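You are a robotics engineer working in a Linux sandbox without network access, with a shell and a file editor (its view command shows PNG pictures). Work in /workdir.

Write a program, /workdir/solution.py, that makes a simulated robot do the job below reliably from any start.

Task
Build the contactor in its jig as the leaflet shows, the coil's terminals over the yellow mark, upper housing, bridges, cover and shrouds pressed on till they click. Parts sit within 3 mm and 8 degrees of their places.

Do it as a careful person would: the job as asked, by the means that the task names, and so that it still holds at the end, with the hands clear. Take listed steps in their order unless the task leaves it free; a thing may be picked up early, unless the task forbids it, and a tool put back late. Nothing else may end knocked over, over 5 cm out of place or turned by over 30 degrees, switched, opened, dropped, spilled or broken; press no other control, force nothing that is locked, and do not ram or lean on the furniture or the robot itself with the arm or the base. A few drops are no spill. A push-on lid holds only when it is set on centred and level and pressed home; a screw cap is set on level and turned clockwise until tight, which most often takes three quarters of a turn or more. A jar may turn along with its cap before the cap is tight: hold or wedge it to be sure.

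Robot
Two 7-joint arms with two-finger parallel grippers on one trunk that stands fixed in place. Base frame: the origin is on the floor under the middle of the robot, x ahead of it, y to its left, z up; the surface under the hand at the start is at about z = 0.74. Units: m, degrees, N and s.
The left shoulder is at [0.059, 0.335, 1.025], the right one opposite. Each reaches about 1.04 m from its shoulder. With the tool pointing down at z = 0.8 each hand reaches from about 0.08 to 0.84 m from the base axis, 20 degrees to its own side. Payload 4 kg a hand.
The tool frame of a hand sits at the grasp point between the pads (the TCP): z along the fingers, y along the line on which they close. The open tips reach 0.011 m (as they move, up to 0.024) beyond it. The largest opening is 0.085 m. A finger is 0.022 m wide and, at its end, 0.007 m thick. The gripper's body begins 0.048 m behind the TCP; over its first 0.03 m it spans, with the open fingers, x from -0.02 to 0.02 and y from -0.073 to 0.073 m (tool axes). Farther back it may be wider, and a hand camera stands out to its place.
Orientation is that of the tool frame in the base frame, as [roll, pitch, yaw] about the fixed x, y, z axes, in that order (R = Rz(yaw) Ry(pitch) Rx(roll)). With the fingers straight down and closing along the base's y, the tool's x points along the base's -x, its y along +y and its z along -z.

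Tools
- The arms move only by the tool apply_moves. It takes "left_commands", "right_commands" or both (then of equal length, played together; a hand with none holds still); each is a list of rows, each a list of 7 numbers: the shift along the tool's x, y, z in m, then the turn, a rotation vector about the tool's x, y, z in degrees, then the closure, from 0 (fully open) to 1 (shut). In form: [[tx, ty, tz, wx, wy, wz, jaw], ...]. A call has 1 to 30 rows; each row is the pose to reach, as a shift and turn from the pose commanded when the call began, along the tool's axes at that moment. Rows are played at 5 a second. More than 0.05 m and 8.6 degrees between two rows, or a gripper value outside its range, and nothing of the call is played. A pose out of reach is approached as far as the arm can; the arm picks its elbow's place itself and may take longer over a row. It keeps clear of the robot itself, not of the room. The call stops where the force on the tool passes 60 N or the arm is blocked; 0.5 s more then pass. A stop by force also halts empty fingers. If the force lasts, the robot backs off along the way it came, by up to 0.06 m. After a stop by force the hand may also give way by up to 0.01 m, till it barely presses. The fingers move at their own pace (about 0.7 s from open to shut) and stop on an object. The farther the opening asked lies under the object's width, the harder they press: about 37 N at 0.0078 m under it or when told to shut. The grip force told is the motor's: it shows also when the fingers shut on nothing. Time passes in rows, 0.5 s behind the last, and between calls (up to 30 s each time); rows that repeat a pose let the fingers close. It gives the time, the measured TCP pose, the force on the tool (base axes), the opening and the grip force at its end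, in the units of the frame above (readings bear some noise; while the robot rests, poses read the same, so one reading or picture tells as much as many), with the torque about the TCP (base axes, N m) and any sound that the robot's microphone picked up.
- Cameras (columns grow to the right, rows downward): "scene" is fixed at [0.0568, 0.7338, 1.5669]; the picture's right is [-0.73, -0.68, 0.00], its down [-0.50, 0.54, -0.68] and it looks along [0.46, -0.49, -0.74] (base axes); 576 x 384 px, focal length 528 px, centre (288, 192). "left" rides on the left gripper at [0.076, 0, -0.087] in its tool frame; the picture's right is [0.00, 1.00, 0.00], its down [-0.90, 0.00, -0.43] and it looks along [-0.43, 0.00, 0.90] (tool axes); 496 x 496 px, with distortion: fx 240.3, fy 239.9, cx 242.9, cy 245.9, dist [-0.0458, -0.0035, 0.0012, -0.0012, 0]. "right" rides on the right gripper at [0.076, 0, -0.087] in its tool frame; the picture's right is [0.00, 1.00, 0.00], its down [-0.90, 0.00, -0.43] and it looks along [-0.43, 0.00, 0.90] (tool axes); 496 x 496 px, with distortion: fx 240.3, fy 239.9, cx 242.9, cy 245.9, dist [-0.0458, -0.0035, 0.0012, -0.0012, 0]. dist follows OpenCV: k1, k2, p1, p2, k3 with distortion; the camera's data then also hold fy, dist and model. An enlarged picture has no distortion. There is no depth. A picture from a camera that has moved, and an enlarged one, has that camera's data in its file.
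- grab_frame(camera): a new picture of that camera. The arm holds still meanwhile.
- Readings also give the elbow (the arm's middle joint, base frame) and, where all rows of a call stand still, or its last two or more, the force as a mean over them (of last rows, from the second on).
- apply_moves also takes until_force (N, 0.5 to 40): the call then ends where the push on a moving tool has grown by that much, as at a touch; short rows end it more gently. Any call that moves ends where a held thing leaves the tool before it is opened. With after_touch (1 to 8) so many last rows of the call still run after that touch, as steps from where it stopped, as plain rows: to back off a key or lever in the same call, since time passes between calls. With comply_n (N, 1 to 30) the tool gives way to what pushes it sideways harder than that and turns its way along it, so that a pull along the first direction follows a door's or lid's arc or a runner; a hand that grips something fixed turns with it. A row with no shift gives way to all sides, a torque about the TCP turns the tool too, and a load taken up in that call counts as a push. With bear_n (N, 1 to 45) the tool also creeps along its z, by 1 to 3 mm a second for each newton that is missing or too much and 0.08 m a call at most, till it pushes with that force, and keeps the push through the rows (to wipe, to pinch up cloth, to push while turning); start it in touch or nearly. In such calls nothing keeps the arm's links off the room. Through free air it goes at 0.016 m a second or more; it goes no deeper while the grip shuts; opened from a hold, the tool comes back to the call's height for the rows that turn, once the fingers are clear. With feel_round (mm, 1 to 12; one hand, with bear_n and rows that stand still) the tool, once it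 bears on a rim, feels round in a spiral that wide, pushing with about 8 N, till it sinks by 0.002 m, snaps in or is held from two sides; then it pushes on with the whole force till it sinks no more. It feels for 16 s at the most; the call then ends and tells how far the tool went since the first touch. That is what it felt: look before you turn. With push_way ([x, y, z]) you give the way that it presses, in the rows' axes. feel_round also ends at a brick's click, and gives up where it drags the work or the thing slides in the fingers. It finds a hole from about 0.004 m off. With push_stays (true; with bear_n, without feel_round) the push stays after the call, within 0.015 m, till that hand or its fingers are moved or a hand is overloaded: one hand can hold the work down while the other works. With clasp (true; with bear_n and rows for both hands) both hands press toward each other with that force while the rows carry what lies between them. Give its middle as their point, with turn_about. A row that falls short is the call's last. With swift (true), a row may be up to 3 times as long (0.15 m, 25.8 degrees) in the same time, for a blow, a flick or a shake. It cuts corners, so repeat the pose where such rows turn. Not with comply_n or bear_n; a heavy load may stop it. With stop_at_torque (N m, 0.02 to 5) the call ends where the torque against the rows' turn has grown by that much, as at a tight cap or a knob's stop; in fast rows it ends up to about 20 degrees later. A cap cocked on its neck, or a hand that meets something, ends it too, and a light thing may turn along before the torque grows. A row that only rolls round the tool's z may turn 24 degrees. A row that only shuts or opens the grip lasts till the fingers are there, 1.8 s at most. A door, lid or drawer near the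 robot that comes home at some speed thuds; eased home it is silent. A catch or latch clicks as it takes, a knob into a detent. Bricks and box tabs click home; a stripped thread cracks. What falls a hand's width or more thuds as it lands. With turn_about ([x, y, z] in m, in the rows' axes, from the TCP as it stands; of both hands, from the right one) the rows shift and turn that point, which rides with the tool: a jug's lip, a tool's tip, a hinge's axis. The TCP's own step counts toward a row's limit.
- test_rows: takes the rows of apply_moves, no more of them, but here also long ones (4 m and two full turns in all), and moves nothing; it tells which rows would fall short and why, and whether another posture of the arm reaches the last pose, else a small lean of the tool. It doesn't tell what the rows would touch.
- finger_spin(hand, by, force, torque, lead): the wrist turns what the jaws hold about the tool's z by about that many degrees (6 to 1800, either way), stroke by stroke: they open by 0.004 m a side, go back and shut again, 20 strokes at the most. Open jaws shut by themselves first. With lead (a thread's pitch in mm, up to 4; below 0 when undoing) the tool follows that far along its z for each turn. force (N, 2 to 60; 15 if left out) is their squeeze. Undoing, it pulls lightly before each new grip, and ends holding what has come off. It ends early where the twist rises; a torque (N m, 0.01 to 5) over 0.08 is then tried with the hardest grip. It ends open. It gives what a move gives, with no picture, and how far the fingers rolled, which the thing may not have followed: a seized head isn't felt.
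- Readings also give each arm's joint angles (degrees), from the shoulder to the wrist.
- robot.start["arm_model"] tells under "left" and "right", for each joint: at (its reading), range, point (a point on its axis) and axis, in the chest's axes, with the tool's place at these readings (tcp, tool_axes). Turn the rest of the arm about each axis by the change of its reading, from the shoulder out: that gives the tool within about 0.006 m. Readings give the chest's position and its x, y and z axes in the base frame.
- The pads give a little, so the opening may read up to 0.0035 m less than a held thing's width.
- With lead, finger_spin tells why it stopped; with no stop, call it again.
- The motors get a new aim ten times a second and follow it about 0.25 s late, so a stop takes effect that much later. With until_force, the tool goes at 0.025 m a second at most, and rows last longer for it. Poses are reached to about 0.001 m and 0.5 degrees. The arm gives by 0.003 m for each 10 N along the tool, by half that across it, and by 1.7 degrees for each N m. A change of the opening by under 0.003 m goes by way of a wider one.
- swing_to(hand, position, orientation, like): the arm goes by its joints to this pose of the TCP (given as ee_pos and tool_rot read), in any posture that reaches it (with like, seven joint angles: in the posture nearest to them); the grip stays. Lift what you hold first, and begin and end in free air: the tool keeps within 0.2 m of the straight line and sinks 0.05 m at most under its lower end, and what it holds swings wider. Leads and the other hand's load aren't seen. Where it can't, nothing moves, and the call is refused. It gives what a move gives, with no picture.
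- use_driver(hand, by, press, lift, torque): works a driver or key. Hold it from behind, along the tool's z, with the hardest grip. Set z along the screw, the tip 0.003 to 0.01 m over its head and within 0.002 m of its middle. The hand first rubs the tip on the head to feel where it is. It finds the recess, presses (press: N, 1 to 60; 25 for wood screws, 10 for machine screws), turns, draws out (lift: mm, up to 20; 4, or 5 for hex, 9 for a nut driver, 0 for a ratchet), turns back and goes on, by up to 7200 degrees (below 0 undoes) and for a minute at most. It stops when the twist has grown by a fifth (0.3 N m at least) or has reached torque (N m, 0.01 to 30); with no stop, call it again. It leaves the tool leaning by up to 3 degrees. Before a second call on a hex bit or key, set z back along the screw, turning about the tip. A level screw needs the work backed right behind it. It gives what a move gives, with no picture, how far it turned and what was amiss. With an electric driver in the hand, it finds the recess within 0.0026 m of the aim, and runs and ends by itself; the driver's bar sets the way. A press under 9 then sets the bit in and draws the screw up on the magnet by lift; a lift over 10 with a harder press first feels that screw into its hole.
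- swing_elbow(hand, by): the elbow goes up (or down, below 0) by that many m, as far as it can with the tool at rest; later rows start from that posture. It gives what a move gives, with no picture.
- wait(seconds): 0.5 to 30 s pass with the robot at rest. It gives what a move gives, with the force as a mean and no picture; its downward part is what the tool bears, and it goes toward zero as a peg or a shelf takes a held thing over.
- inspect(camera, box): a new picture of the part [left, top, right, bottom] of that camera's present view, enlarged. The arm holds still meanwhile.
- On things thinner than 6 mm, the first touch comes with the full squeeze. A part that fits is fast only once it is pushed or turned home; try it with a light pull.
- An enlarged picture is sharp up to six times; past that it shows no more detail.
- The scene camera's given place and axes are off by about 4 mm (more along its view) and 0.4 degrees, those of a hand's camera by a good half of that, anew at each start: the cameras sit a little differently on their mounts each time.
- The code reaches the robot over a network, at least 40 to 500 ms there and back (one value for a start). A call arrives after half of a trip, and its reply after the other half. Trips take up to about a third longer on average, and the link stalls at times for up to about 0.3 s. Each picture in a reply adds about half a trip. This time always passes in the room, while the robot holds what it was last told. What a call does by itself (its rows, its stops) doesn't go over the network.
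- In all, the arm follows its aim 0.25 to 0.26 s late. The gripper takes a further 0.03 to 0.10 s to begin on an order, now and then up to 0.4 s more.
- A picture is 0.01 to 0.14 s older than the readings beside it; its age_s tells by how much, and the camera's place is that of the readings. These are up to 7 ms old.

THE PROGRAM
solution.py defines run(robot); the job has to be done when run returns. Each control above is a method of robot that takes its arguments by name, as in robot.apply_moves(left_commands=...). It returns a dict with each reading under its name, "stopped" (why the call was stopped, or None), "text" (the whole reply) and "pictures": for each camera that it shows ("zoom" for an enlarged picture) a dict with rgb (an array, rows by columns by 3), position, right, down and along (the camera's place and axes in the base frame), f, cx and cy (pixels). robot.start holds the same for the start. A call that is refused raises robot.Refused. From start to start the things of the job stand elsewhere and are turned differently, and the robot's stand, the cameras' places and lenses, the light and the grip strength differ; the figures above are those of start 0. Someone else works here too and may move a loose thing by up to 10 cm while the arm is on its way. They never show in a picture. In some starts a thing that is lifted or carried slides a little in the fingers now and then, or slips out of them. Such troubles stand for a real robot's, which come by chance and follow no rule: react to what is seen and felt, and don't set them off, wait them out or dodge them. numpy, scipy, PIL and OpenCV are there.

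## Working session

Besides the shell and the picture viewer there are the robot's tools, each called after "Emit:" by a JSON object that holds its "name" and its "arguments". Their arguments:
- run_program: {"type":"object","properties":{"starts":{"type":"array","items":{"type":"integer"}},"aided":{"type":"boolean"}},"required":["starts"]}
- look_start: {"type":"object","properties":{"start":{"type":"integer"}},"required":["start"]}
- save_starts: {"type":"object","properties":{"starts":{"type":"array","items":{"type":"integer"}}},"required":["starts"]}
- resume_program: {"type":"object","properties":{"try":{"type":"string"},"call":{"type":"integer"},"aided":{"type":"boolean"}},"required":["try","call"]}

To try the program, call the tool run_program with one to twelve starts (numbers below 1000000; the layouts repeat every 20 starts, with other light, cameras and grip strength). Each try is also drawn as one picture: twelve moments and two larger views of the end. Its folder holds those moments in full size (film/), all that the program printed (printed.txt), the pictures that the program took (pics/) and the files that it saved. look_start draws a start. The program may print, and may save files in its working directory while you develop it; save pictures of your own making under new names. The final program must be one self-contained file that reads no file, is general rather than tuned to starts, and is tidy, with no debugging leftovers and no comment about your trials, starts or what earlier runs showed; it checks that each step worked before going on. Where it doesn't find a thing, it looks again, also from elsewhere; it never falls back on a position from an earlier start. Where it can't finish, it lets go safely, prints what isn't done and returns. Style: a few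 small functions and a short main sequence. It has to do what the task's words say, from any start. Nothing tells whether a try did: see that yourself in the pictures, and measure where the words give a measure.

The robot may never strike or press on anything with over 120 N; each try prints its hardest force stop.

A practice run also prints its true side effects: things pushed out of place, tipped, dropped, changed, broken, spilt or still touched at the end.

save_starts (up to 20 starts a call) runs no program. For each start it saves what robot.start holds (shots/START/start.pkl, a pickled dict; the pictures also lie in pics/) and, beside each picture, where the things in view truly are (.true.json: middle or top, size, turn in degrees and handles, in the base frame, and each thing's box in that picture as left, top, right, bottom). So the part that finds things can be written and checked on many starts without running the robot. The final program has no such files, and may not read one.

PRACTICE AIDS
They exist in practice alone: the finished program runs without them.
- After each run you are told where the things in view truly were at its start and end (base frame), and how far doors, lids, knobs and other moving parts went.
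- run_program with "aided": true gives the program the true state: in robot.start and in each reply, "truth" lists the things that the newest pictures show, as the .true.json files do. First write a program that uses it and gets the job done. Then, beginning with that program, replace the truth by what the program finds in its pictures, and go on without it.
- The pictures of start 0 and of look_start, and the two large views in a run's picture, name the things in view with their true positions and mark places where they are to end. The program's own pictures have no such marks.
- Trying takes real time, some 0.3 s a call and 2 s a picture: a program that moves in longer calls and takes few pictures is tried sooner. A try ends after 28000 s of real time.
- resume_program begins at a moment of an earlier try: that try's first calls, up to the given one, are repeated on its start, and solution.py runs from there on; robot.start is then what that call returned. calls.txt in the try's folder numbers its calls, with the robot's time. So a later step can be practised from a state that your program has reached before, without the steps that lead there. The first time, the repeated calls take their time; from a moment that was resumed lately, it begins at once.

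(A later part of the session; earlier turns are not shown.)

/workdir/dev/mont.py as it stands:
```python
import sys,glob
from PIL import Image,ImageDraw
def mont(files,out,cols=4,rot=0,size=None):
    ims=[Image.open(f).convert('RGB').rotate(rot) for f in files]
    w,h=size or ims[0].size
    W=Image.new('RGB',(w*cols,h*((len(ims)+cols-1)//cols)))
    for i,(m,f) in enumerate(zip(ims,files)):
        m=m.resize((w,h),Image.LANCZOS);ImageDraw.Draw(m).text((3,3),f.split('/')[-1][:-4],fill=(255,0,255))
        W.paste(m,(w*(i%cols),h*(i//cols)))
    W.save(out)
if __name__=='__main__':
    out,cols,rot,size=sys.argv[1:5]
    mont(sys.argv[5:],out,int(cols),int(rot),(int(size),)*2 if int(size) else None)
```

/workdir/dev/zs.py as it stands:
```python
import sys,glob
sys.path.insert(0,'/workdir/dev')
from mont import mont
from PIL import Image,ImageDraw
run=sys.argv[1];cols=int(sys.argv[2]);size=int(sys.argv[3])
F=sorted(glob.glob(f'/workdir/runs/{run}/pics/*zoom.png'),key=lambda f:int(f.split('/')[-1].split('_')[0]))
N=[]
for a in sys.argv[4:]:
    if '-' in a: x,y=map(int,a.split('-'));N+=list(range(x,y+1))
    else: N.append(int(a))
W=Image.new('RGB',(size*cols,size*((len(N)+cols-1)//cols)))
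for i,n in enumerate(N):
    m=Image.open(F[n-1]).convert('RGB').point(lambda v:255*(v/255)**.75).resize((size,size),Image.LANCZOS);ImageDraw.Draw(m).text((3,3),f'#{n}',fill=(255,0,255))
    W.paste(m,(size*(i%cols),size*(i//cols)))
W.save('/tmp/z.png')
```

```bash
cd /workdir && cat src/a_geom.py src/b_shapes.py
```

```text
"""Build the contactor CK-25 in its jig, in the leaflet's order.

Every part is a model made of boxes, whose edges and colours are matched to the hand cameras' pictures.
Lengths are in mm and angles in degrees; a pose is a 4x4 matrix, in the base frame unless it says otherwise.
"""
from collections import Counter, namedtuple
from contextlib import suppress
from copy import copy
from functools import cache, cached_property, lru_cache
from itertools import product

import cv2
import numpy as np
from numpy.linalg import inv, norm
from scipy.linalg import block_diag
from scipy.ndimage import maximum_filter1d
from scipy.spatial import ConvexHull
from scipy.spatial.transform import Rotation

TABLE = 740.0
UP = np.array([0.0, 0.0, 1.0])


class Trouble(Exception):
    """A step that could not be done."""


# ------------------------------------------------------------------ geometry

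def frame(x=0, y=0, z=0, yaw=0, pitch=0, roll=0):
    pose = np.eye(4)
    pose[:3, :3] = Rotation.from_euler("xyz", [roll, pitch, yaw], degrees=True).as_matrix()
    pose[:3, 3] = x, y, z
    return pose


def twist(v):
    """The pose with the shift v[:3] and the rotation vector v[3:]."""
    pose = np.eye(4)
    pose[:3, :3] = cv2.Rodrigues(np.radians(np.array(v[3:], float)))[0]
    pose[:3, 3] = v[:3]
    return pose


def between(a, b):
    """Shift and rotation vector that lead from pose a to pose b, in a's axes."""
    step = inv(a) @ b
    return np.r_[step[:3, 3], Rotation.from_matrix(step[:3, :3]).as_rotvec(degrees=True)]


def stepped(a, b, step):
    """Poses that lead straight from a to b, in shifts of at most a step and small turns."""
    way = between(a, b)
    count = int(max(norm(way[:3]) / step, norm(way[3:]) / 8)) + 1
    return [a @ twist(way * k / count) for k in range(1, count + 1)]


def carry(pose, points):
    return np.asarray(points, float) @ np.swapaxes(pose[..., :3, :3], -1, -2) + pose[..., None, :3, 3]


def put(pose, position):
    return np.vstack([np.c_[pose[:3, :3], position], pose[3]])


def shifted(pose, shift):
    return put(pose, pose[:3, 3] + shift)


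def unit(v):
    return v / (norm(v, axis=-1, keepdims=True) + 1e-12)


def angle(a, b):
    return np.degrees(np.arccos(np.clip(unit(a) @ unit(b), -1, 1)))


def turning(a, b):
    """Rotation vector of the least turn that takes direction a to direction b."""
    return unit(np.cross(a, b)) * angle(a, b)


def raised(up):
    """The least turn that makes a direction point up."""
    return twist([0, 0, 0, *turning(up + 1e-6, UP)])


def wrap(degrees):
    return (degrees + 180) % 360 - 180


def bearing(v):
    return np.degrees(np.arctan2(v[1], v[0]))


def tool(heading, lean=(0, 0, 0)):
    """A tool that points down with its camera toward the heading, then leant by a rotation vector."""
    return twist([0, 0, 0, *lean]) @ frame(yaw=heading, roll=180)


def lattice(box, step):
    """Points that fill a box (x0, x1, y0, y1, z0, z1), its corners included."""
    box = np.reshape(box, (3, 2))
    axes = [np.linspace(*span, int(count) + 1) for span, count in zip(box, np.ceil(np.ptp(box, axis=1) / step))]
    return np.stack(np.meshgrid(*axes, indexing="ij"), -1).reshape(-1, 3)


def sphere(step):
    """Directions spread evenly, about step degrees apart, from straight up to straight down."""
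    z = np.linspace(1, -1, int(41253 / step ** 2))
    around = 2.39996 * np.arange(len(z))
    return np.c_[np.sqrt(1 - z * z) * np.cos(around), np.sqrt(1 - z * z) * np.sin(around), z]


def depth_in(points, boxes):
    """How deep each point lies in the boxes; below zero, how far it is outside."""
    x, y, z = (np.ptp(spans, axis=1)[:, None] / 2 - abs(along - spans.mean(1)[:, None])
               for spans, along in zip(boxes.swapaxes(0, 1), np.transpose(points)))
    return np.minimum(np.minimum(x, y), z).max(0)


def hidden(points, eye, boxes):
    """Whether a box lies between each point and the eye."""
    ray = unit(eye - points)[:, None, :, None] + 1e-9
    t = (boxes + [0.05, -0.05] - points[:, None, :, None]) / ray
    return (np.maximum(t.min(3).max(2), 0) < t.max(3).min(2)).any(1)


# ------------------------------------------------------------------ models

SIGHTS = sphere(14)
COLOURS = {  # hue, saturation and brightness, each from and to, as against the table
    "black": (-180, 180, 0, 0.45, -9, -0.6), "grey": (-180, 180, 0, 0.45, -9, -0.3),
    "steel": (-180, 180, 0, 0.4, -9, 9), "white": (-180, 180, 0, 0.3, -0.7, 9),
    "blue": (-150, -95, 0.3, 9, -9, 9), "red": (-25, 22, 0.45, 9, -9, 9), "yellow": (60, 100, 0.5, 9, -9, 9),
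    "copper": (20, 66, 0.25, 9, -9, 9), "brass": (50, 100, 0.25, 9, -9, 9)}
STEEL = list(COLOURS).index("steel")  # the colours before it look like it on the shining top of a tipped part


def both(box):
    """A box and its mirror images in x and y."""
    x0, x1, y0, y1, z0, z1 = box
    return sorted({(*x, *y, z0, z1) for x in ((x0, x1), (-x1, -x0)) for y in ((y0, y1), (-y1, -y0))})


def poles(box):
    """A box at each of the three poles."""
    x0, x1, y0, y1, z0, z1 = box
    return [(x0, x1, y0 + y, y1 + y, z0, z1) for y in (-17, 0, 17)]


def spaced(low, high, step):
    return np.linspace(low, high, 2 * max(1, round((high - low) / step)) + 1)[1::2]


def box_edges(box, step):
    """Points along a box's edges, each with the edge's direction."""
    for axis in np.flatnonzero(box[:, 1] > box[:, 0]):
        spans = [np.unique(span) for span in box]
        spans[axis] = spaced(*box[axis], step)
        yield from ((*point, *np.eye(3)[axis]) for point in product(*spans))


def ring_edges(x, y, z, radius, step):
    for a in spaced(0, 2 * np.pi, min(0.6, step / radius)):
        yield x + radius * np.cos(a), y + radius * np.sin(a), z, -np.sin(a), np.cos(a), 0


def box_faces(box, step):
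    """Points just outside a box's faces, each with the axis that its face looks along."""
    for axis, side in product(range(3), range(2)):
        spans = [spaced(*span, step) for span in box]
        spans[axis] = [box[axis, side] + 0.2 * side - 0.1]
        if np.delete(np.ptp(box, axis=1), axis).all():
            yield from product(*spans, [axis])


def painted(groups):
    return [(list(COLOURS).index(colour), np.reshape(box, (3, 2)).astype(float))
            for colour, boxes in groups.items() for box in boxes]


class Shape:
    """Solid boxes and flat marks by colour, and level rings (x, y, z, radius). Its foot is at z = 0.

    It looks the same so many turns round; the hull is what a hand must keep clear of.
    """

    def __init__(self, solids, marks=None, rings=(), step=1.5, turns=2, hull=None):
        solids, marks = painted(solids), painted(marks or {})
        self.turns = turns
        self.boxes = np.array([box for _, box in solids] or [np.zeros((3, 2))])
        self.hull = self.boxes if hull is None else np.reshape(hull, (-1, 3, 2)).astype(float)
        self.corners = np.vstack([lattice(box, 1e4) for box in self.hull])
        self.bounds = np.c_[self.corners.min(0), self.corners.max(0)]
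        self.middle = self.bounds.mean(1)
        self.radius = norm(self.corners - self.middle, axis=1).max()
        self.mass_centre = np.average(self.hull.mean(2), 0, np.ptp(self.hull, axis=2).prod(1) + 1e-9)
        edges = np.array([edge for _, box in solids + marks for edge in box_edges(box, step)])
        a, b = (np.roll(edges[:, 3:], k, 1) * 0.05 for k in (1, 2))
        filled = sum(depth_in(edges[:, :3] + d, self.boxes) > 0 for d in (a + b, a - b, b - a, -a - b))
        edges = np.array([*edges[np.isin(filled, (0, 1, 3))], *(e for r in rings for e in ring_edges(*r, step))])
        self.edges, self.along = edges[:, :3], edges[:, 3:]
        faces = np.array([(*point, colour) for colour, box in solids + marks for point in box_faces(box, 2 * step)])
        for colour, box in marks:
            faces[depth_in(faces[:, :3], box[None]) > -0.35, 4] = colour
        self.faces, (self.facing, self.paint) = faces[:, :3], faces[:, 3:].T.astype(int)

    def height(self, ups):
        """How high the centre of mass is when the shape stands on a floor with these directions up."""
        return -(unit(ups) @ (self.corners - self.mass_centre).T).min(-1)

    @cached_property
    def ups(self):
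        """The directions that point up when the shape lies at rest; a ring has no upside down."""
        ups = np.unique(0.0 - ConvexHull(self.corners).equations[:, :3].round(4), axis=0)
        steady = self.height(ups[:, None] + 0.05 * sphere(50)).min(1) > self.height(ups) - 0.01
        return ups[steady & ((ups[:, 2] > -1) | (self.turns <= 2))]

    @cached_property
    def samples(self):
        """For each of the SIGHTS, some edge points and some face points of each colour that show from there."""
        def some(weights, count):
            return np.searchsorted(np.cumsum(weights), spaced(0, weights.sum(), weights.sum() / count))

        edges, faces = [], []
        for sight in SIGHTS:
            eye = self.middle + sight * (200 + 2 * self.radius)
            edges.append(some(~hidden(self.edges, eye, self.boxes) & (abs(self.along @ sight) < 0.9), 67))
            shown = ~hidden(self.faces, eye, self.boxes) * (sight[self.facing] ** 2 + 0.001)
            faces.append(some(shown / np.sqrt(np.bincount(self.paint, shown) + 1)[self.paint], 29))
        return np.array(edges), np.array(faces)


STAND = {"steel": [(-79, 79, -54.4, 54.4, -10, 0)],
         "white": both((-44.1, 44.1, 28.5, 37.7, 0, 5.9)) + both((44.5, 53.5, -28.2, 28.2, 0, 5.9))}
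LOWER = {"black": [(-43.9, 43.9, -27.8, 27.8, 0, 4)] + both((27, 43.9, -27.8, 27.8, 0, 45.6))
         + both((27, 39.6, -24, 24, 45.6, 49.3)) + both((-27, 27, 8.8, 11, 0, 8.8))
         + both((-27, 27, 24.5, 27.8, 0, 13.6))}
UPPER = (both((5.8, 44, -24.3, 24.3, 26.6, 30.6)) + both((-44, 44, 24.3, 28, 0, 30.6))
         + both((7.3, 44, 7, 10, 30.6, 35.8)) + both((-29.5, 29.5, 24.3, 28, 30.6, 37.2))
         + both((-22.4, 22.4, 23.8, 25.4, 37.2, 41.2)) + both((41.4, 44, 24.3, 28, 30.6, 35.9))
         + both((8.1, 11.3, -24.3, 24.3, 30.6, 33.4)) + both((42.7, 44, -24.3, 24.3, 30.6, 33.4)))
SHAPES = {
    "leaflet": Shape({"white": [(-210, 210, 0, 308, -3, 0)]},
                     {"white": [(x, x + 100, y, y + 89, 0.1, 0.1) for x in (-200, -100, 0, 100) for y in (10, 99, 188)],
                      "black": [(123, 178, 22, 78, 0.1, 0.1), (25, 75, 25, 75, 0.1, 0.1)]},
                     step=9, turns=1, hull=[(-210, 210, 0, 308, -130, 0)]),
    "mat": Shape({"blue": [(-120, 120, -140, 140, 0, 8)]}, {"white": [(-60, 60, -136, -125, 8.1, 8.1)]},
                 step=6, turns=1),
    "base": Shape({**STAND, **LOWER}, {"yellow": [(-42.1, 42.1, -52.1, -42.1, 0.1, 0.1),
                                                  (-20.2, 20.2, -27.8, -24.5, 13.7, 13.7)]}, step=2.5, turns=1),
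    "core": Shape({"grey": [(-25.8, 25.8, -6.7, 6.7, 0, 9.1), (-6.7, 6.7, -6.7, 6.7, 9, 29.5)]
                   + both((19.2, 25.8, -6.7, 6.7, 9, 29.5))},
                  {"steel": [(-5.5, 5.5, -5.5, 5.5, 29.7, 29.7)] + both((20.6, 24.4, -5.5, 5.5, 29.7, 29.7))
                   + both((6.9, 19, -5.7, 5.7, 9.2, 9.2))}),
    "bobbin": Shape({"blue": [(-17.9, 17.9, -21, 21, 0, 3)] + both((7.7, 17.9, -7.7, 7.7, 26.8, 29.8))
                     + both((-17.9, 17.9, 7.7, 21, 26.8, 29.8)) + both((13.6, 16.9, -3.8, 3.8, 29.8, 31.9))
                     + both((-3.8, 3.8, 13.6, 16.9, 29.8, 31.9)),
                     "copper": [(-17.2, 17.2, -16.9, 16.9, 3, 26.8)],
                     "yellow": [(-13.2, 13.2, -23.1, -16.9, 19.6, 28.4)]}, turns=1),
    "spring": Shape({}, {"steel": both((8, 8.4, 8, 8.4, 11.4, 11.4))},
                    [(0, 0, z, radius) for z in (0.8, 11.2) for radius in (10.9, 12.4)], turns=12,
                    hull=[(-12.4, 12.4, -5, 5, 0, 12), (-5, 5, -12.4, 12.4, 0, 12), (-9, 9, -9, 9, 0, 12)]),
    "armature": Shape({"grey": [(-25.6, 25.6, -6.5, 6.5, 18, 26.6), (-6.5, 6.5, -6.5, 6.5, 0.3, 18.1)]
                       + both((19.6, 25.6, -6.5, 6.5, 0.3, 18.1)),
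                       "red": [(-8, 8, -22.4, 22.4, 26.6, 31.6)] + poles((-4.5, 4.5, -4.8, 4.8, 31.6, 45.3))
                       + poles((-1.6, 1.6, -1.6, 1.6, 45.3, 52.3))}),
    "housing": Shape({"grey": UPPER + both((40.4, 44, -24.3, 24.3, 0, 26.6))},
                     {"steel": both((-31.2, 31.2, 28.1, 28.1, 6, 22.3))}, step=2.5,
                     hull=UPPER + both((5.8, 44, -24.3, 24.3, 0, 26.6))),
    "contact": Shape({"brass": [(-6.8, 6.8, -5.9, 5.9, 0, 14.4)], "copper": [(6.8, 23.2, -4.3, 4.3, 0, 2.4)]},
                     {"black": [(-6.9, -6.9, -3.9, 3.9, 3.7, 10.6)]},
                     [(0, 0, 14.6, 2.6), (19.2, 0, 3.9, 3.1)], step=1, turns=1),
    "bridge": Shape({"white": both((2.6, 6, -2.6, 2.6, 0, 13.2)) + both((-6, 6, 2.6, 6, 0, 13.2)),
                     "copper": both((6, 19.5, -4.3, 4.3, 1.4, 3.6))}, step=1),
    "cover": Shape({"black": [(-26.3, 26.3, -27.8, 27.8, 18.3, 21.8)] + both((23.3, 26.3, -27.8, 27.8, 0, 18.3))
                    + both((-23.3, 23.3, 25.9, 27.8, 0, 18.3))},
                   {"red": [(-5.1, 5.1, -8.1, 8.1, 21.9, 21.9)],
                    "black": poles((18.2, 22, -5, 5, 21.9, 21.9)) + poles((-22, -18.2, -5, 5, 21.9, 21.9))
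                    + [(-26.4, 26.4, -27.9, 27.9, 18.3, 18.3)]}, hull=[(-26.3, 26.3, -27.8, 27.8, 0, 21.8)]),
    "shroud": Shape({"white": [(-8, 8, -27.9, 27.9, 18.4, 22.7)] + both((-5, 5, 25, 27.3, 0, 18.4))},
                    rings=[(0, y, 22.8, 3.3) for y in (-17, 0, 17)]),
}


class Thing:
    """A shape at a pose."""

    def __init__(self, name, pose, score=0, tipped=False):
        self.name, self.shape, self.pose, self.score = name, SHAPES[name], pose, score
        self.tipped, self.failures, self.step = tipped, 0, None

    @property
    def middle(self):
        return carry(self.pose, [self.shape.middle])[0]

    @property
    def column(self):
        """Points above and below the middle, whose height is unsure from afar."""
        return self.middle + np.outer([-18, -9, 0, 9, 18], UP)

    @property
    def tilt(self):
        return angle(self.pose[:3, 2], UP)

    def depth_of(self, points):
        """How deep points lie in the box round the thing."""
        return depth_in(carry(inv(self.pose), points), self.shape.bounds[None])

    def hull_depth_of(self, points):
        return depth_in(carry(inv(self.pose), points), self.shape.hull)
```

```bash
cd /workdir && python dev/zs.py 039_start338 10 150 100-145 168-169
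```

```text
(no output)
```

View /tmp/z.png

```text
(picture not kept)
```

```bash
cd /workdir && cat src/d_hand.py
```

```text
# ------------------------------------------------------------------ hands

MOUNT = frame(76, 0, -86.5, yaw=90, roll=-25.49)
FULL = 85.0
NOTHING = np.zeros((0, 3))
EASY_JOINTS = [0, 5, 0, 100, 0, 75, 0]
# An arm with its elbow up: shoulder to wrist, the wrist's bend (below 0 backward), its last joint, and all its roll.
Posture = namedtuple("Posture", "stretch bend turn roll")


def tip_reach(opening):
    """How far the fingertips reach beyond the TCP."""
    return np.sqrt(57.15 ** 2 - (opening / 2 - 5.2) ** 2) - 32.8


def finger_boxes(opening):
    """The fingertips, and with room to spare the rest of the fingers, in the tool's axes."""
    y, z = opening / 2, tip_reach(opening)
    return np.reshape(both((-11, 11, y, y + 7, z - 7, z)) + both((-11, 11, y, y + 14, z - 38, z - 8))
                      + both((-21, 21, 0, min(y + 36, 76), -45, z - 38)), (-1, 3, 2))


def finger_points(opening):
    steps = [(2.4, 3.5, 7)] * 2 + [(5.5, 7, 6)] * 2
    return np.vstack([lattice(box, step) for box, step in zip(finger_boxes(opening), steps)])


def hand_points(opening):
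    """Points that outline a hand, in the tool's axes."""
    body = [(-24, 24, -77, 77, -90, -43), (-66, 50, -48, 48, -210, -76), (50, 107, -22, 22, -125, -75),
            (30, 88, -50, 50, -170, -118)]
    return np.vstack([finger_points(opening), *(lattice(box, 14) for box in finger_boxes(opening)[4:]),
                      *(lattice(box, 24) for box in body)])


def clearance(points, things, enough=20):
    """The least distance of each set of points from the table and the things, as far as it is under enough."""
    flat = points.reshape(-1, 3)
    room = np.minimum(flat[:, 2] - TABLE, enough)
    for thing in things:
        corners = carry(thing.pose, thing.shape.corners)
        near = np.flatnonzero(flat[:, 2] < corners[:, 2].max() + enough)
        near = near[((flat[near] > corners.min(0) - enough) & (flat[near] < corners.max(0) + enough)).all(1)]
        room[near] = np.minimum(room[near], -thing.hull_depth_of(flat[near]))
    return room.reshape(points.shape[:-1]).min(-1)


def state_of(pose):
    """A tool pose as position, heading and lean."""
    lean = turning(-UP, pose[:3, 2])
    return np.r_[pose[:3, 3], bearing((twist([0, 0, 0, *-lean]) @ pose)[:3, 0]), lean]


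class Hand:
    """One arm with its gripper and camera."""

    def __init__(self, robot, side):
        self.robot, self.side = robot, side
        self.sign = 1 if side == "left" else -1
        self.shoulder = np.array([60, 335 * self.sign, 1025])
        self.rest = put(tool(self.sign * 30), (330, self.sign * 540, 1050))
        self.mount, self.lens = MOUNT, robot.start["pictures"][side]
        pixels = self.lens["rgb"].reshape(-1, 3)
        self.white = np.median(pixels[pixels[:, 1] >= np.percentile(pixels[:, 1], 60)], axis=0)
        self.opening = FULL
        self.load, self.heard = NOTHING, ""
        self.read(robot.start)

    def read(self, reply):
        roll, pitch, yaw = reply[self.side + "_tool_rot"]
        self.pose = frame(*np.multiply(reply[self.side + "_ee_pos"], 1000), yaw, pitch, roll)
        self.width = reply[self.side + "_gripper_width"] * 1000
        self.force = np.array(reply[self.side + "_ft_force"])
        self.joints = reply[self.side + "_joint angles"]
        self.roll = -self.sign * (self.joints[4] + self.joints[6])
        self.heard += reply.get("heard") or ""
        return reply

    def wrist(self, pose):
        return pose[:3, 3] - 309.5 * pose[:3, 2] - self.shoulder

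    def across(self, pose):
        """The level axis about which a lean of the tool bends the wrist further."""
        return unit(np.cross(UP, self.wrist(pose)))

    def posture(self, pose):
        stretch, across = norm(self.wrist(pose)), self.across(pose)
        drop = np.degrees(np.arccos(np.clip((stretch ** 2 + 314.3 ** 2 - 420.8 ** 2) / (628.6 * stretch), -1, 1)))
        forearm = twist([0, 0, 0, *across * drop])[:3, :3] @ unit(self.wrist(pose))
        swivel = pose[:3, 2] @ np.c_[np.cross(across, forearm), across]
        way = 1 if abs(bearing(swivel)) < 100 else -1
        turn = bearing(way * forearm @ pose[:3, :3])
        return Posture(stretch, way * angle(forearm, pose[:3, 2]), turn, turn - bearing(way * swivel))

    def strain(self, pose):
        """A cost for poses near the arm's limits; infinite beyond them."""
        stretch, bend, turn, roll = self.posture(pose)
        if not (255 < stretch < 726 and 18 < abs(bend) < 110 and abs(turn) < 160):
            return np.inf
        return max(0, stretch - 700) / 4 + max(0, abs(turn) - 110, abs(roll) - 110) / 3 + max(0, 35 - bend) / 2

    def play(self, poses, step=45, **options):
        """Go through the poses in rows of at most a step, with the present opening."""
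        while True:
            path = [pose for a, b in zip([self.pose, *poses], poses) for pose in stepped(a, b, step)]
            rows = [[*(between(self.pose, pose) / [1000, 1000, 1000, 1, 1, 1]).tolist(), 1 - self.opening / FULL]
                    for pose in path[:30]]
            reply = self.read(self.robot.apply_moves(**{self.side + "_commands": rows}, **options))
            poses = path[30:]
            if reply["stopped"] or not poses:
                return reply

    def slide(self, goal, step=30, **options):
        """Go straight to a pose near by."""
        return self.play([goal], step, **options)

    def settle(self, goal, within=0.4):
        """Correct the pose in damped steps, since the joints stick and overshoot."""
        for _ in range(8):
            way = between(self.pose, goal)
            if norm((goal - self.pose)[:2, 3]) < within and norm(way[:3]) < 1.5 and norm(way[3:]) < 0.6:
                break
            self.slide(self.pose @ twist(way * (0.9 if norm(way[:3]) > 2.5 else 0.45)))

    def set_opening(self, opening):
        self.opening = float(np.clip(opening, 0, FULL))
        return self.play([self.pose])

    def ends(self, goal):
        """The states (position, heading, lean) now and at a goal, turning the way that the wrist allows."""
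        def overrun(ends):
            rolls = [self.posture(self.pose_of(state)).roll for state in np.linspace(*ends, 40)]
            return round(abs(np.unwrap([self.roll, *rolls], period=360)[-1] - rolls[-1]))

        ends = np.array([state_of(self.pose), state_of(goal)])
        ends[1, 3] = ends[0, 3] + wrap(ends[1, 3] - ends[0, 3])
        return min((ends + np.outer([0, turn], np.eye(7)[3]) for turn in (0, 360, -360)), key=overrun)

    def within_reach(self, pose):
        """The pose, drawn in or out till the arm reaches it."""
        wrist = self.wrist(pose)
        level = np.sqrt(max(np.clip(norm(wrist), 255, 728) ** 2 - wrist[2] ** 2, 1))
        return shifted(pose, np.r_[unit(wrist[:2]) * level - wrist[:2], 0])

    def pose_of(self, state):
        return self.within_reach(put(tool(state[3], state[4:]), state[:3]))

    def eased(self, state, bend, points, room, things):
        """A state leant till the wrist has so much bend, and raised till the hand's points have so much room."""
        while self.posture(self.pose_of(state)).bend < bend:
            state[4:] += 2 * self.across(self.pose_of(state))
        while clearance(carry(self.pose_of(state), points), things) < room:
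            state[2] += 8
            if state[2] > 1150:
                raise Trouble("no free way for the %s hand" % self.side)
        return state

    def route(self, goal, things):
        """Poses that lead to the goal over the things in the way; with a load, as low as is safe."""
        def divided(a, b):
            count = max(norm((b - a)[:3]) / pace, (abs(b - a)[3] + norm((b - a)[4:])) / 7, 0.1)
            return np.linspace(a, b, int(np.ceil(count)) + 1)

        points = np.vstack([hand_points(max(self.opening, self.width)), self.load])
        pace = 25 if len(self.load) else 35
        ends, bends = self.ends(goal), [self.posture(pose).bend for pose in (self.pose, goal)]
        states = divided(*ends)
        if len(self.load):
            states[:, 2] = ends[:, 2].min()
        for state in states[1:-1]:
            far = norm((ends - state) * [1, 1, 0, 2, 2, 2, 2], axis=1)
            state[:] = self.eased(state, min(35, *(bends + far / 8)), points, min(17, *far), things)
        states[[0, -1], 2] = ends[:, 2]
        states[:, 2] = maximum_filter1d(states[:, 2], 3)
        corners = [ends[0], *states, ends[1]]
        return [self.pose_of(state) for a, b in zip(corners, corners[1:]) if norm(b - a) > 0.5
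                for state in divided(a, b)[1:]]

    def head_for(self, goal, things):
        """Follow a route; gives how far the goal is still off."""
        stopped = self.play(self.route(goal, things) + [goal])["stopped"]
        if stopped:
            raise Trouble("the %s hand was stopped (%s)" % (self.side, stopped))
        return norm(between(self.pose, goal))

    def untangle(self, things):
        """Rise, and swing by the joints to the place of rest, into an easy posture."""
        high = shifted(self.pose, UP * (self.rest - self.pose)[2, 3])
        self.play([self.within_reach(high)])
        self.head_for(put(self.rest, (high + self.rest)[:3, 3] / 2), things)
        note("untangle", self.side, np.array(self.joints), self.pose[:3, 3])
        if self.pose[2, 3] > self.rest[2, 3] - 80:
            with suppress(self.robot.Refused):
                self.read(self.robot.swing_to(hand=self.side, position=(self.rest[:3, 3] / 1000).tolist(),
                                              orientation=[180, 0, self.sign * 30], like=EASY_JOINTS))
        note("untangled", self.side, np.array(self.joints), self.pose[:3, 3])

    def travel(self, goal, things, within=8):
        """Go to a pose, mending a wrist that is bent backward, an elbow that has strayed or an arm that is stuck."""
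        if self.joints[5] < 0 and not len(self.load):
            self.untangle(things)
        self.head_for(goal, things)
        roomy = not len(self.load) and clearance(carry(self.pose, hand_points(FULL)), things, 40) > 35
        if roomy and abs(self.joints[2]) > 35:
            self.read(self.robot.swing_elbow(hand=self.side, by=0.3))
            note("swung", between(self.pose, goal), self.joints[2])
        if norm(between(self.pose, goal)) > 8 and self.head_for(goal, things) > within:
            self.untangle(things)
            if self.head_for(goal, things) > within:
                raise Trouble("the %s hand did not get there" % self.side)

    def park(self, things):
        if norm(between(self.pose, self.rest)) > 20:
            self.travel(self.rest, things, 100)

    def picture(self, box):
        """An enlarged picture of a box of the camera's view."""
        box = [int(np.clip(edge, 0, 496)) for edge in box]
        reply = self.robot.inspect(camera=self.side, box=box)
        self.heard += reply.get("heard") or ""
        return View(self, reply["pictures"]["zoom"])

    def picture_of(self, point, radius):
        """An enlarged picture of a ball around a point."""
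        x, y, z = carry(inv(self.pose @ self.mount), [point])[0]
        spread = 1 + self.lens["dist"][0] * (x * x + y * y) / z ** 2
        u, v = self.lens["cx"] + self.lens["f"] * spread * x / z, self.lens["cy"] + self.lens["f"] * spread * y / z
        half = max(42, self.lens["f"] * radius * norm([x, y, z]) / z ** 2)
        return self.picture([u - half, v - half, u + half, v + half])

    def view_from(self, pose, point, radius, things):
        """Go to a pose, or as near as the arm gets, and picture a ball around a point."""
        self.travel(pose, things, 100)
        return self.picture_of(point, radius)

    def vantage(self, point, spots, things, leans=(0, 12, 24), headings=range(0, 360, 20)):
        """The handiest tool poses, all turned alike, that have the point at the given spots of the tool frame."""
        outward = unit(np.cross(point - self.shoulder, UP))
        options = []
        for heading, lean in product(headings, {*leans, *np.negative(leans)}):
            turned = tool(heading, outward * lean)
            poses = [put(turned, point - turned[:3, :3] @ spot) for spot in spots]
            swing = abs(self.posture(poses[0]).roll - self.roll)
            options.append((max(map(self.strain, poses)) + abs(lean) + swing / 15, poses))
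        for cost, poses in sorted(options, key=lambda option: option[0]):
            if cost < np.inf and all(clearance(carry(pose, hand_points(FULL)), things) > 15 for pose in poses):
                return poses
        return []
```

```bash
cd /workdir && cat dev/off.py; cat mk.sh; cat dev/ed.py; ls dev; nproc; cat dev/force.py; cat dev/flip.py
```

```text
"""offline harness"""
import sys,pickle,time;sys.path.insert(0,'/workdir/dev')
import tools,json,glob
from types import SimpleNamespace as NS
def note(*a): pass
class _L(list):
    def __getitem__(s,k): return {}
LOG=_L();CLOCK=[0]
for f in sorted(glob.glob('/workdir/src/[a-g]_*.py')): exec(compile(open(f).read(),f,'exec'))
np.set_printoptions(precision=2,suppress=True,linewidth=170)
NAME={'magnet core':'core','blue bobbin':'bobbin','return spring':'spring','red armature':'armature','fixed contact':'contact','upper housing':'housing','contact bridge':'bridge','arc cover':'cover','terminal shroud':'shroud','lower housing':'base'}
Thing.__repr__=lambda t:f"<{t.name} {t.score:.2f} ({t.middle[0]:.1f} {t.middle[1]:.1f} {t.middle[2]:.1f}) yaw {bearing(t.pose[:3,0]):.1f} tilt {t.tilt:.1f}>"
class Run:
    def __init__(s,run):
        s.name=run;s.dir='/workdir/runs/'+run;s.L=json.load(open(s.dir+'/log.json'))['log'];s.notes=open(s.dir+'/notes.txt').read().split('\n')
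        s.F=sorted(glob.glob(s.dir+'/pics/*zoom.png'),key=lambda f:int(f.split('/')[-1].split('_')[0]))
        s.mount={l['side']:np.array(l['mount']) for l in s.L}
    def __getitem__(s,n):
        l=s.L[n-1];h=NS(side=l['side'],mount=s.mount[l['side']],white=np.array(l['white']),pose=np.array(l['tool']),width=l['width'])
        v=View(h,tools.load(s.F[n-1]));v.log=l;v.n=n;return v
    def things(s,n,kind=None): return [Thing(a,np.array(p),sc) for a,p,sc,k in s.L[n-1].get('things',[]) if kind is None or k==kind]
    def truth(s,n,name=None):
        T=s.L[n-1].get('truth') or []
        T=T['things'] if isinstance(T,dict) else T
        return [(NAME.get(t['name'],t['name']),np.array(t['centre'])*1000,t['yaw'],t.get('tilt')) for t in T if name is None or NAME.get(t['name'])==name]
    def lines(s,word): return [(int(l.split()[0][1:]),l) for l in s.notes if l.startswith('#') and ' '.join(l.split()[1:]).startswith(word)]
def draw(v,items,gamma=.7,k=1,r=10):
    im=(255*(v.rgb/255.)**gamma).astype(np.uint8);im=cv2.resize(im,None,fx=k,fy=k,interpolation=cv2.INTER_CUBIC)
    for it in items:
        sh,ps=(it.shape,it.pose) if isinstance(it,Thing) else it[:2];M=inv(v.camera)@ps;q=v.pixels(carry(M,sh.edges[~hidden(sh.edges,inv(M)[:3,3],sh.boxes)]))
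        for p in q[(abs(q)<3000).all(1)]: cv2.circle(im,tuple(int(c) for c in ((p+.5)*k-.5)*16),r,(0,255,0),-1,cv2.LINE_AA,4)
    cv2.putText(im,f'#{v.n}',(3,14),0,.5,(255,0,255),1)
    return im
def sheet(ims,cols=4,size=400,out='/tmp/z.png'):
    ims=[cv2.resize(m,(size,size),interpolation=cv2.INTER_AREA) for m in ims];ims+=[ims[0]*0]*(-len(ims)%cols)
    cv2.imwrite(out,np.vstack([np.hstack(ims[i:i+cols]) for i in range(0,len(ims),cols)])[...,::-1])
def fake_hand(side):
    h=Hand.__new__(Hand);h.side=side;h.sign=1 if side=='left' else -1;h.shoulder=np.array([60,335*h.sign,1025]);return h
def fake_bench(R,n):
    B=Bench.__new__(Bench);B.hands=[fake_hand('left'),fake_hand('right')];F,B.built,B.loose=(R.things(n,k) for k in range(3));B.leaflet,B.mats=F[0],F[1:];return B
def showm(m): return m and f"{m.hand.side} cost {m.cost:.1f} w {m.grasp.width:.1f} tip {carry(m.hold,[UP*tip_reach(m.grasp.width)])[0]} pitch {angle(m.hold[:3,2],-UP):.0f} lean {angle((m.start@m.hold)[:3,2],-UP):.0f}->{angle((m.goal@m.hold)[:3,2],-UP):.0f} goal tilt {angle(m.goal[:3,2],UP):.0f}"
import re
def recal(R):
    jig0=R.things(21,1)[0];first=R.lines('== 0')[0][0]
    for side in ('right','left'):
        V=[R[n] for n in range(1,first+1) if R.L[n-1]['side']==side];h=V[0].hand
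        for v in V: v.hand=h
        h.mount=MOUNT;V=[v for v in V if v.f>250 and v.off_middle([jig0.middle])<.9]
        calibrate(h,V,jig0);R.mount[side]=h.mount
def parse(l): return [(m[0],float(m[1]),np.array(list(map(float,m[2].split()))),float(m[3]),float(m[4])) for m in re.findall(r'<(\w+) (\S+) \(([^)]*)\) yaw (\S+) tilt ([^>]+)>',l)]
#!/bin/bash
# mk.sh [final]
cd /workdir
if [ "$1" = final ]; then cat src/[a-g]_*.py | grep -v '^ *note(\|^ *LOG\[' > solution.py; else cat src/[a-g]_*.py dev/main.py > solution.py; fi
python -c "import solution"
def sub(p,*pairs):
    p='/workdir/src/'+p;s=open(p).read()
    for a,b in pairs:
        assert a in s,(p,a)
        s=s.replace(a,b)
    open(p,'w').write(s)
def cut(p,a,b,new):
    p='/workdir/src/'+p;s=open(p).read();i=s.index(a);j=s.index(b,i) if b else len(s)
    open(p,'w').write(s[:i]+new+s[j:])
base.py
collect.py
ed.py
exp1.py
exp2.py
fin.py
fitdev.py
flip.py
force.py
hand0.py
m1.py
m2.pkl
m2.py
m3.py
m4.pkl
m4.py
main.py
mont.py
o1.txt
off.py
pat.sh
t1.py
t2.py
t3.py
t4.py
t5.py
t_cand.py
t_close.py
t_err.py
t_flip.py
t_holds.py
t_mat.py
t_pin.py
t_replan.py
t_search.py
t_shows.py
t_stock.py
tools.py
unused.py
zs.py
2

_ins=insert;DROPPED=set()
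def insert(bench,move,depth,slack):
    n=len(bench.built)-1;hand=move.hand
    if n in (1,3,9,11) and n not in DROPPED:
        DROPPED.add(n)
        off={1:(4,7,0),3:(-8,3,0),9:(11,6,0),11:(10,14,0)}[n]
        hand.travel(shifted(move.goal,(depth+14)*UP+off)@inv(move.held),bench.things())
        note('FORCED DROP')
        hand.set_opening(hand.width+12);hand.slide(shifted(hand.pose,25*UP));hand.set_opening(0)
        raise Trouble('forced drop')
    return _ins(bench,move,depth,slack)


def lay(bench,name,ups):
    for _ in range(3):
        recover(bench);part=bench.locate(name);hand=bench.nearest_hand(part.middle);spot=clear_spot(bench,hand,part)
        if min(angle(part.pose[2,:3],u) for u in ups)<15: return part
        move=plan(bench,hand,part,[(0,lying(part.shape,np.array(u,float),yaw,spot)) for u in ups for yaw in range(0,360,20)],54)
        note('lay',name,bool(move))
        if not move: return part
        try: pick(bench,part,move);set_down(bench,move)
        except Trouble as t: note('T',t)
    return part
def refind(bench,part):
    bench.loose.remove(part);bench.vain_searches=0
    note('FORGET',part);found=bench.search(part.name,part.middle+[30,-25,0]);note('REFOUND',found);found.failures=-1
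def stand(bench,name):
    for _ in range(6):
        recover(bench);part=bench.locate(name);hand=bench.nearest_hand(part.middle)
        if part.tilt<15: return note('STANDS',part)
        move=plan(bench,hand,part,rests(bench,hand,part),42);note('stand',bool(move))
        if not move: return
        try: pick(bench,part,move);set_down(bench,move)
        except Trouble as t: note('T',t)
def one(bench,name,*stages):
    bench.tried=[]
    first=bench.locate(name);bench.others=[p for p in bench.loose if p.name==name and p is not first]
    for p in bench.others: p.failures=9
    for ups in stages: refind(bench,lay(bench,name,ups))
    stand(bench,name)
X,Y,D=[(1,0,0),(-1,0,0)],[(0,1,0),(0,-1,0)],[(0,0,-1)]
def build(bench):
    prepare(bench);y=[p for p in bench.loose if p.name=='core'][0].middle[1]
    if y<-30: jobs=[('spring',X),('cover',Y,D)]
    elif y>50: jobs=[('housing',Y,D),('core',X)]
    else: jobs=[('bridge',Y,D),('shroud',X)]
    for job in jobs: note('=== ',job[0]);attempt(one,bench,*job)
```

```bash
cd /workdir && ls runs/039_start339/pics/*zoom.png | wc -l; python dev/zs.py 039_start339 10 150 66-95 140-169
```

```text
185
```

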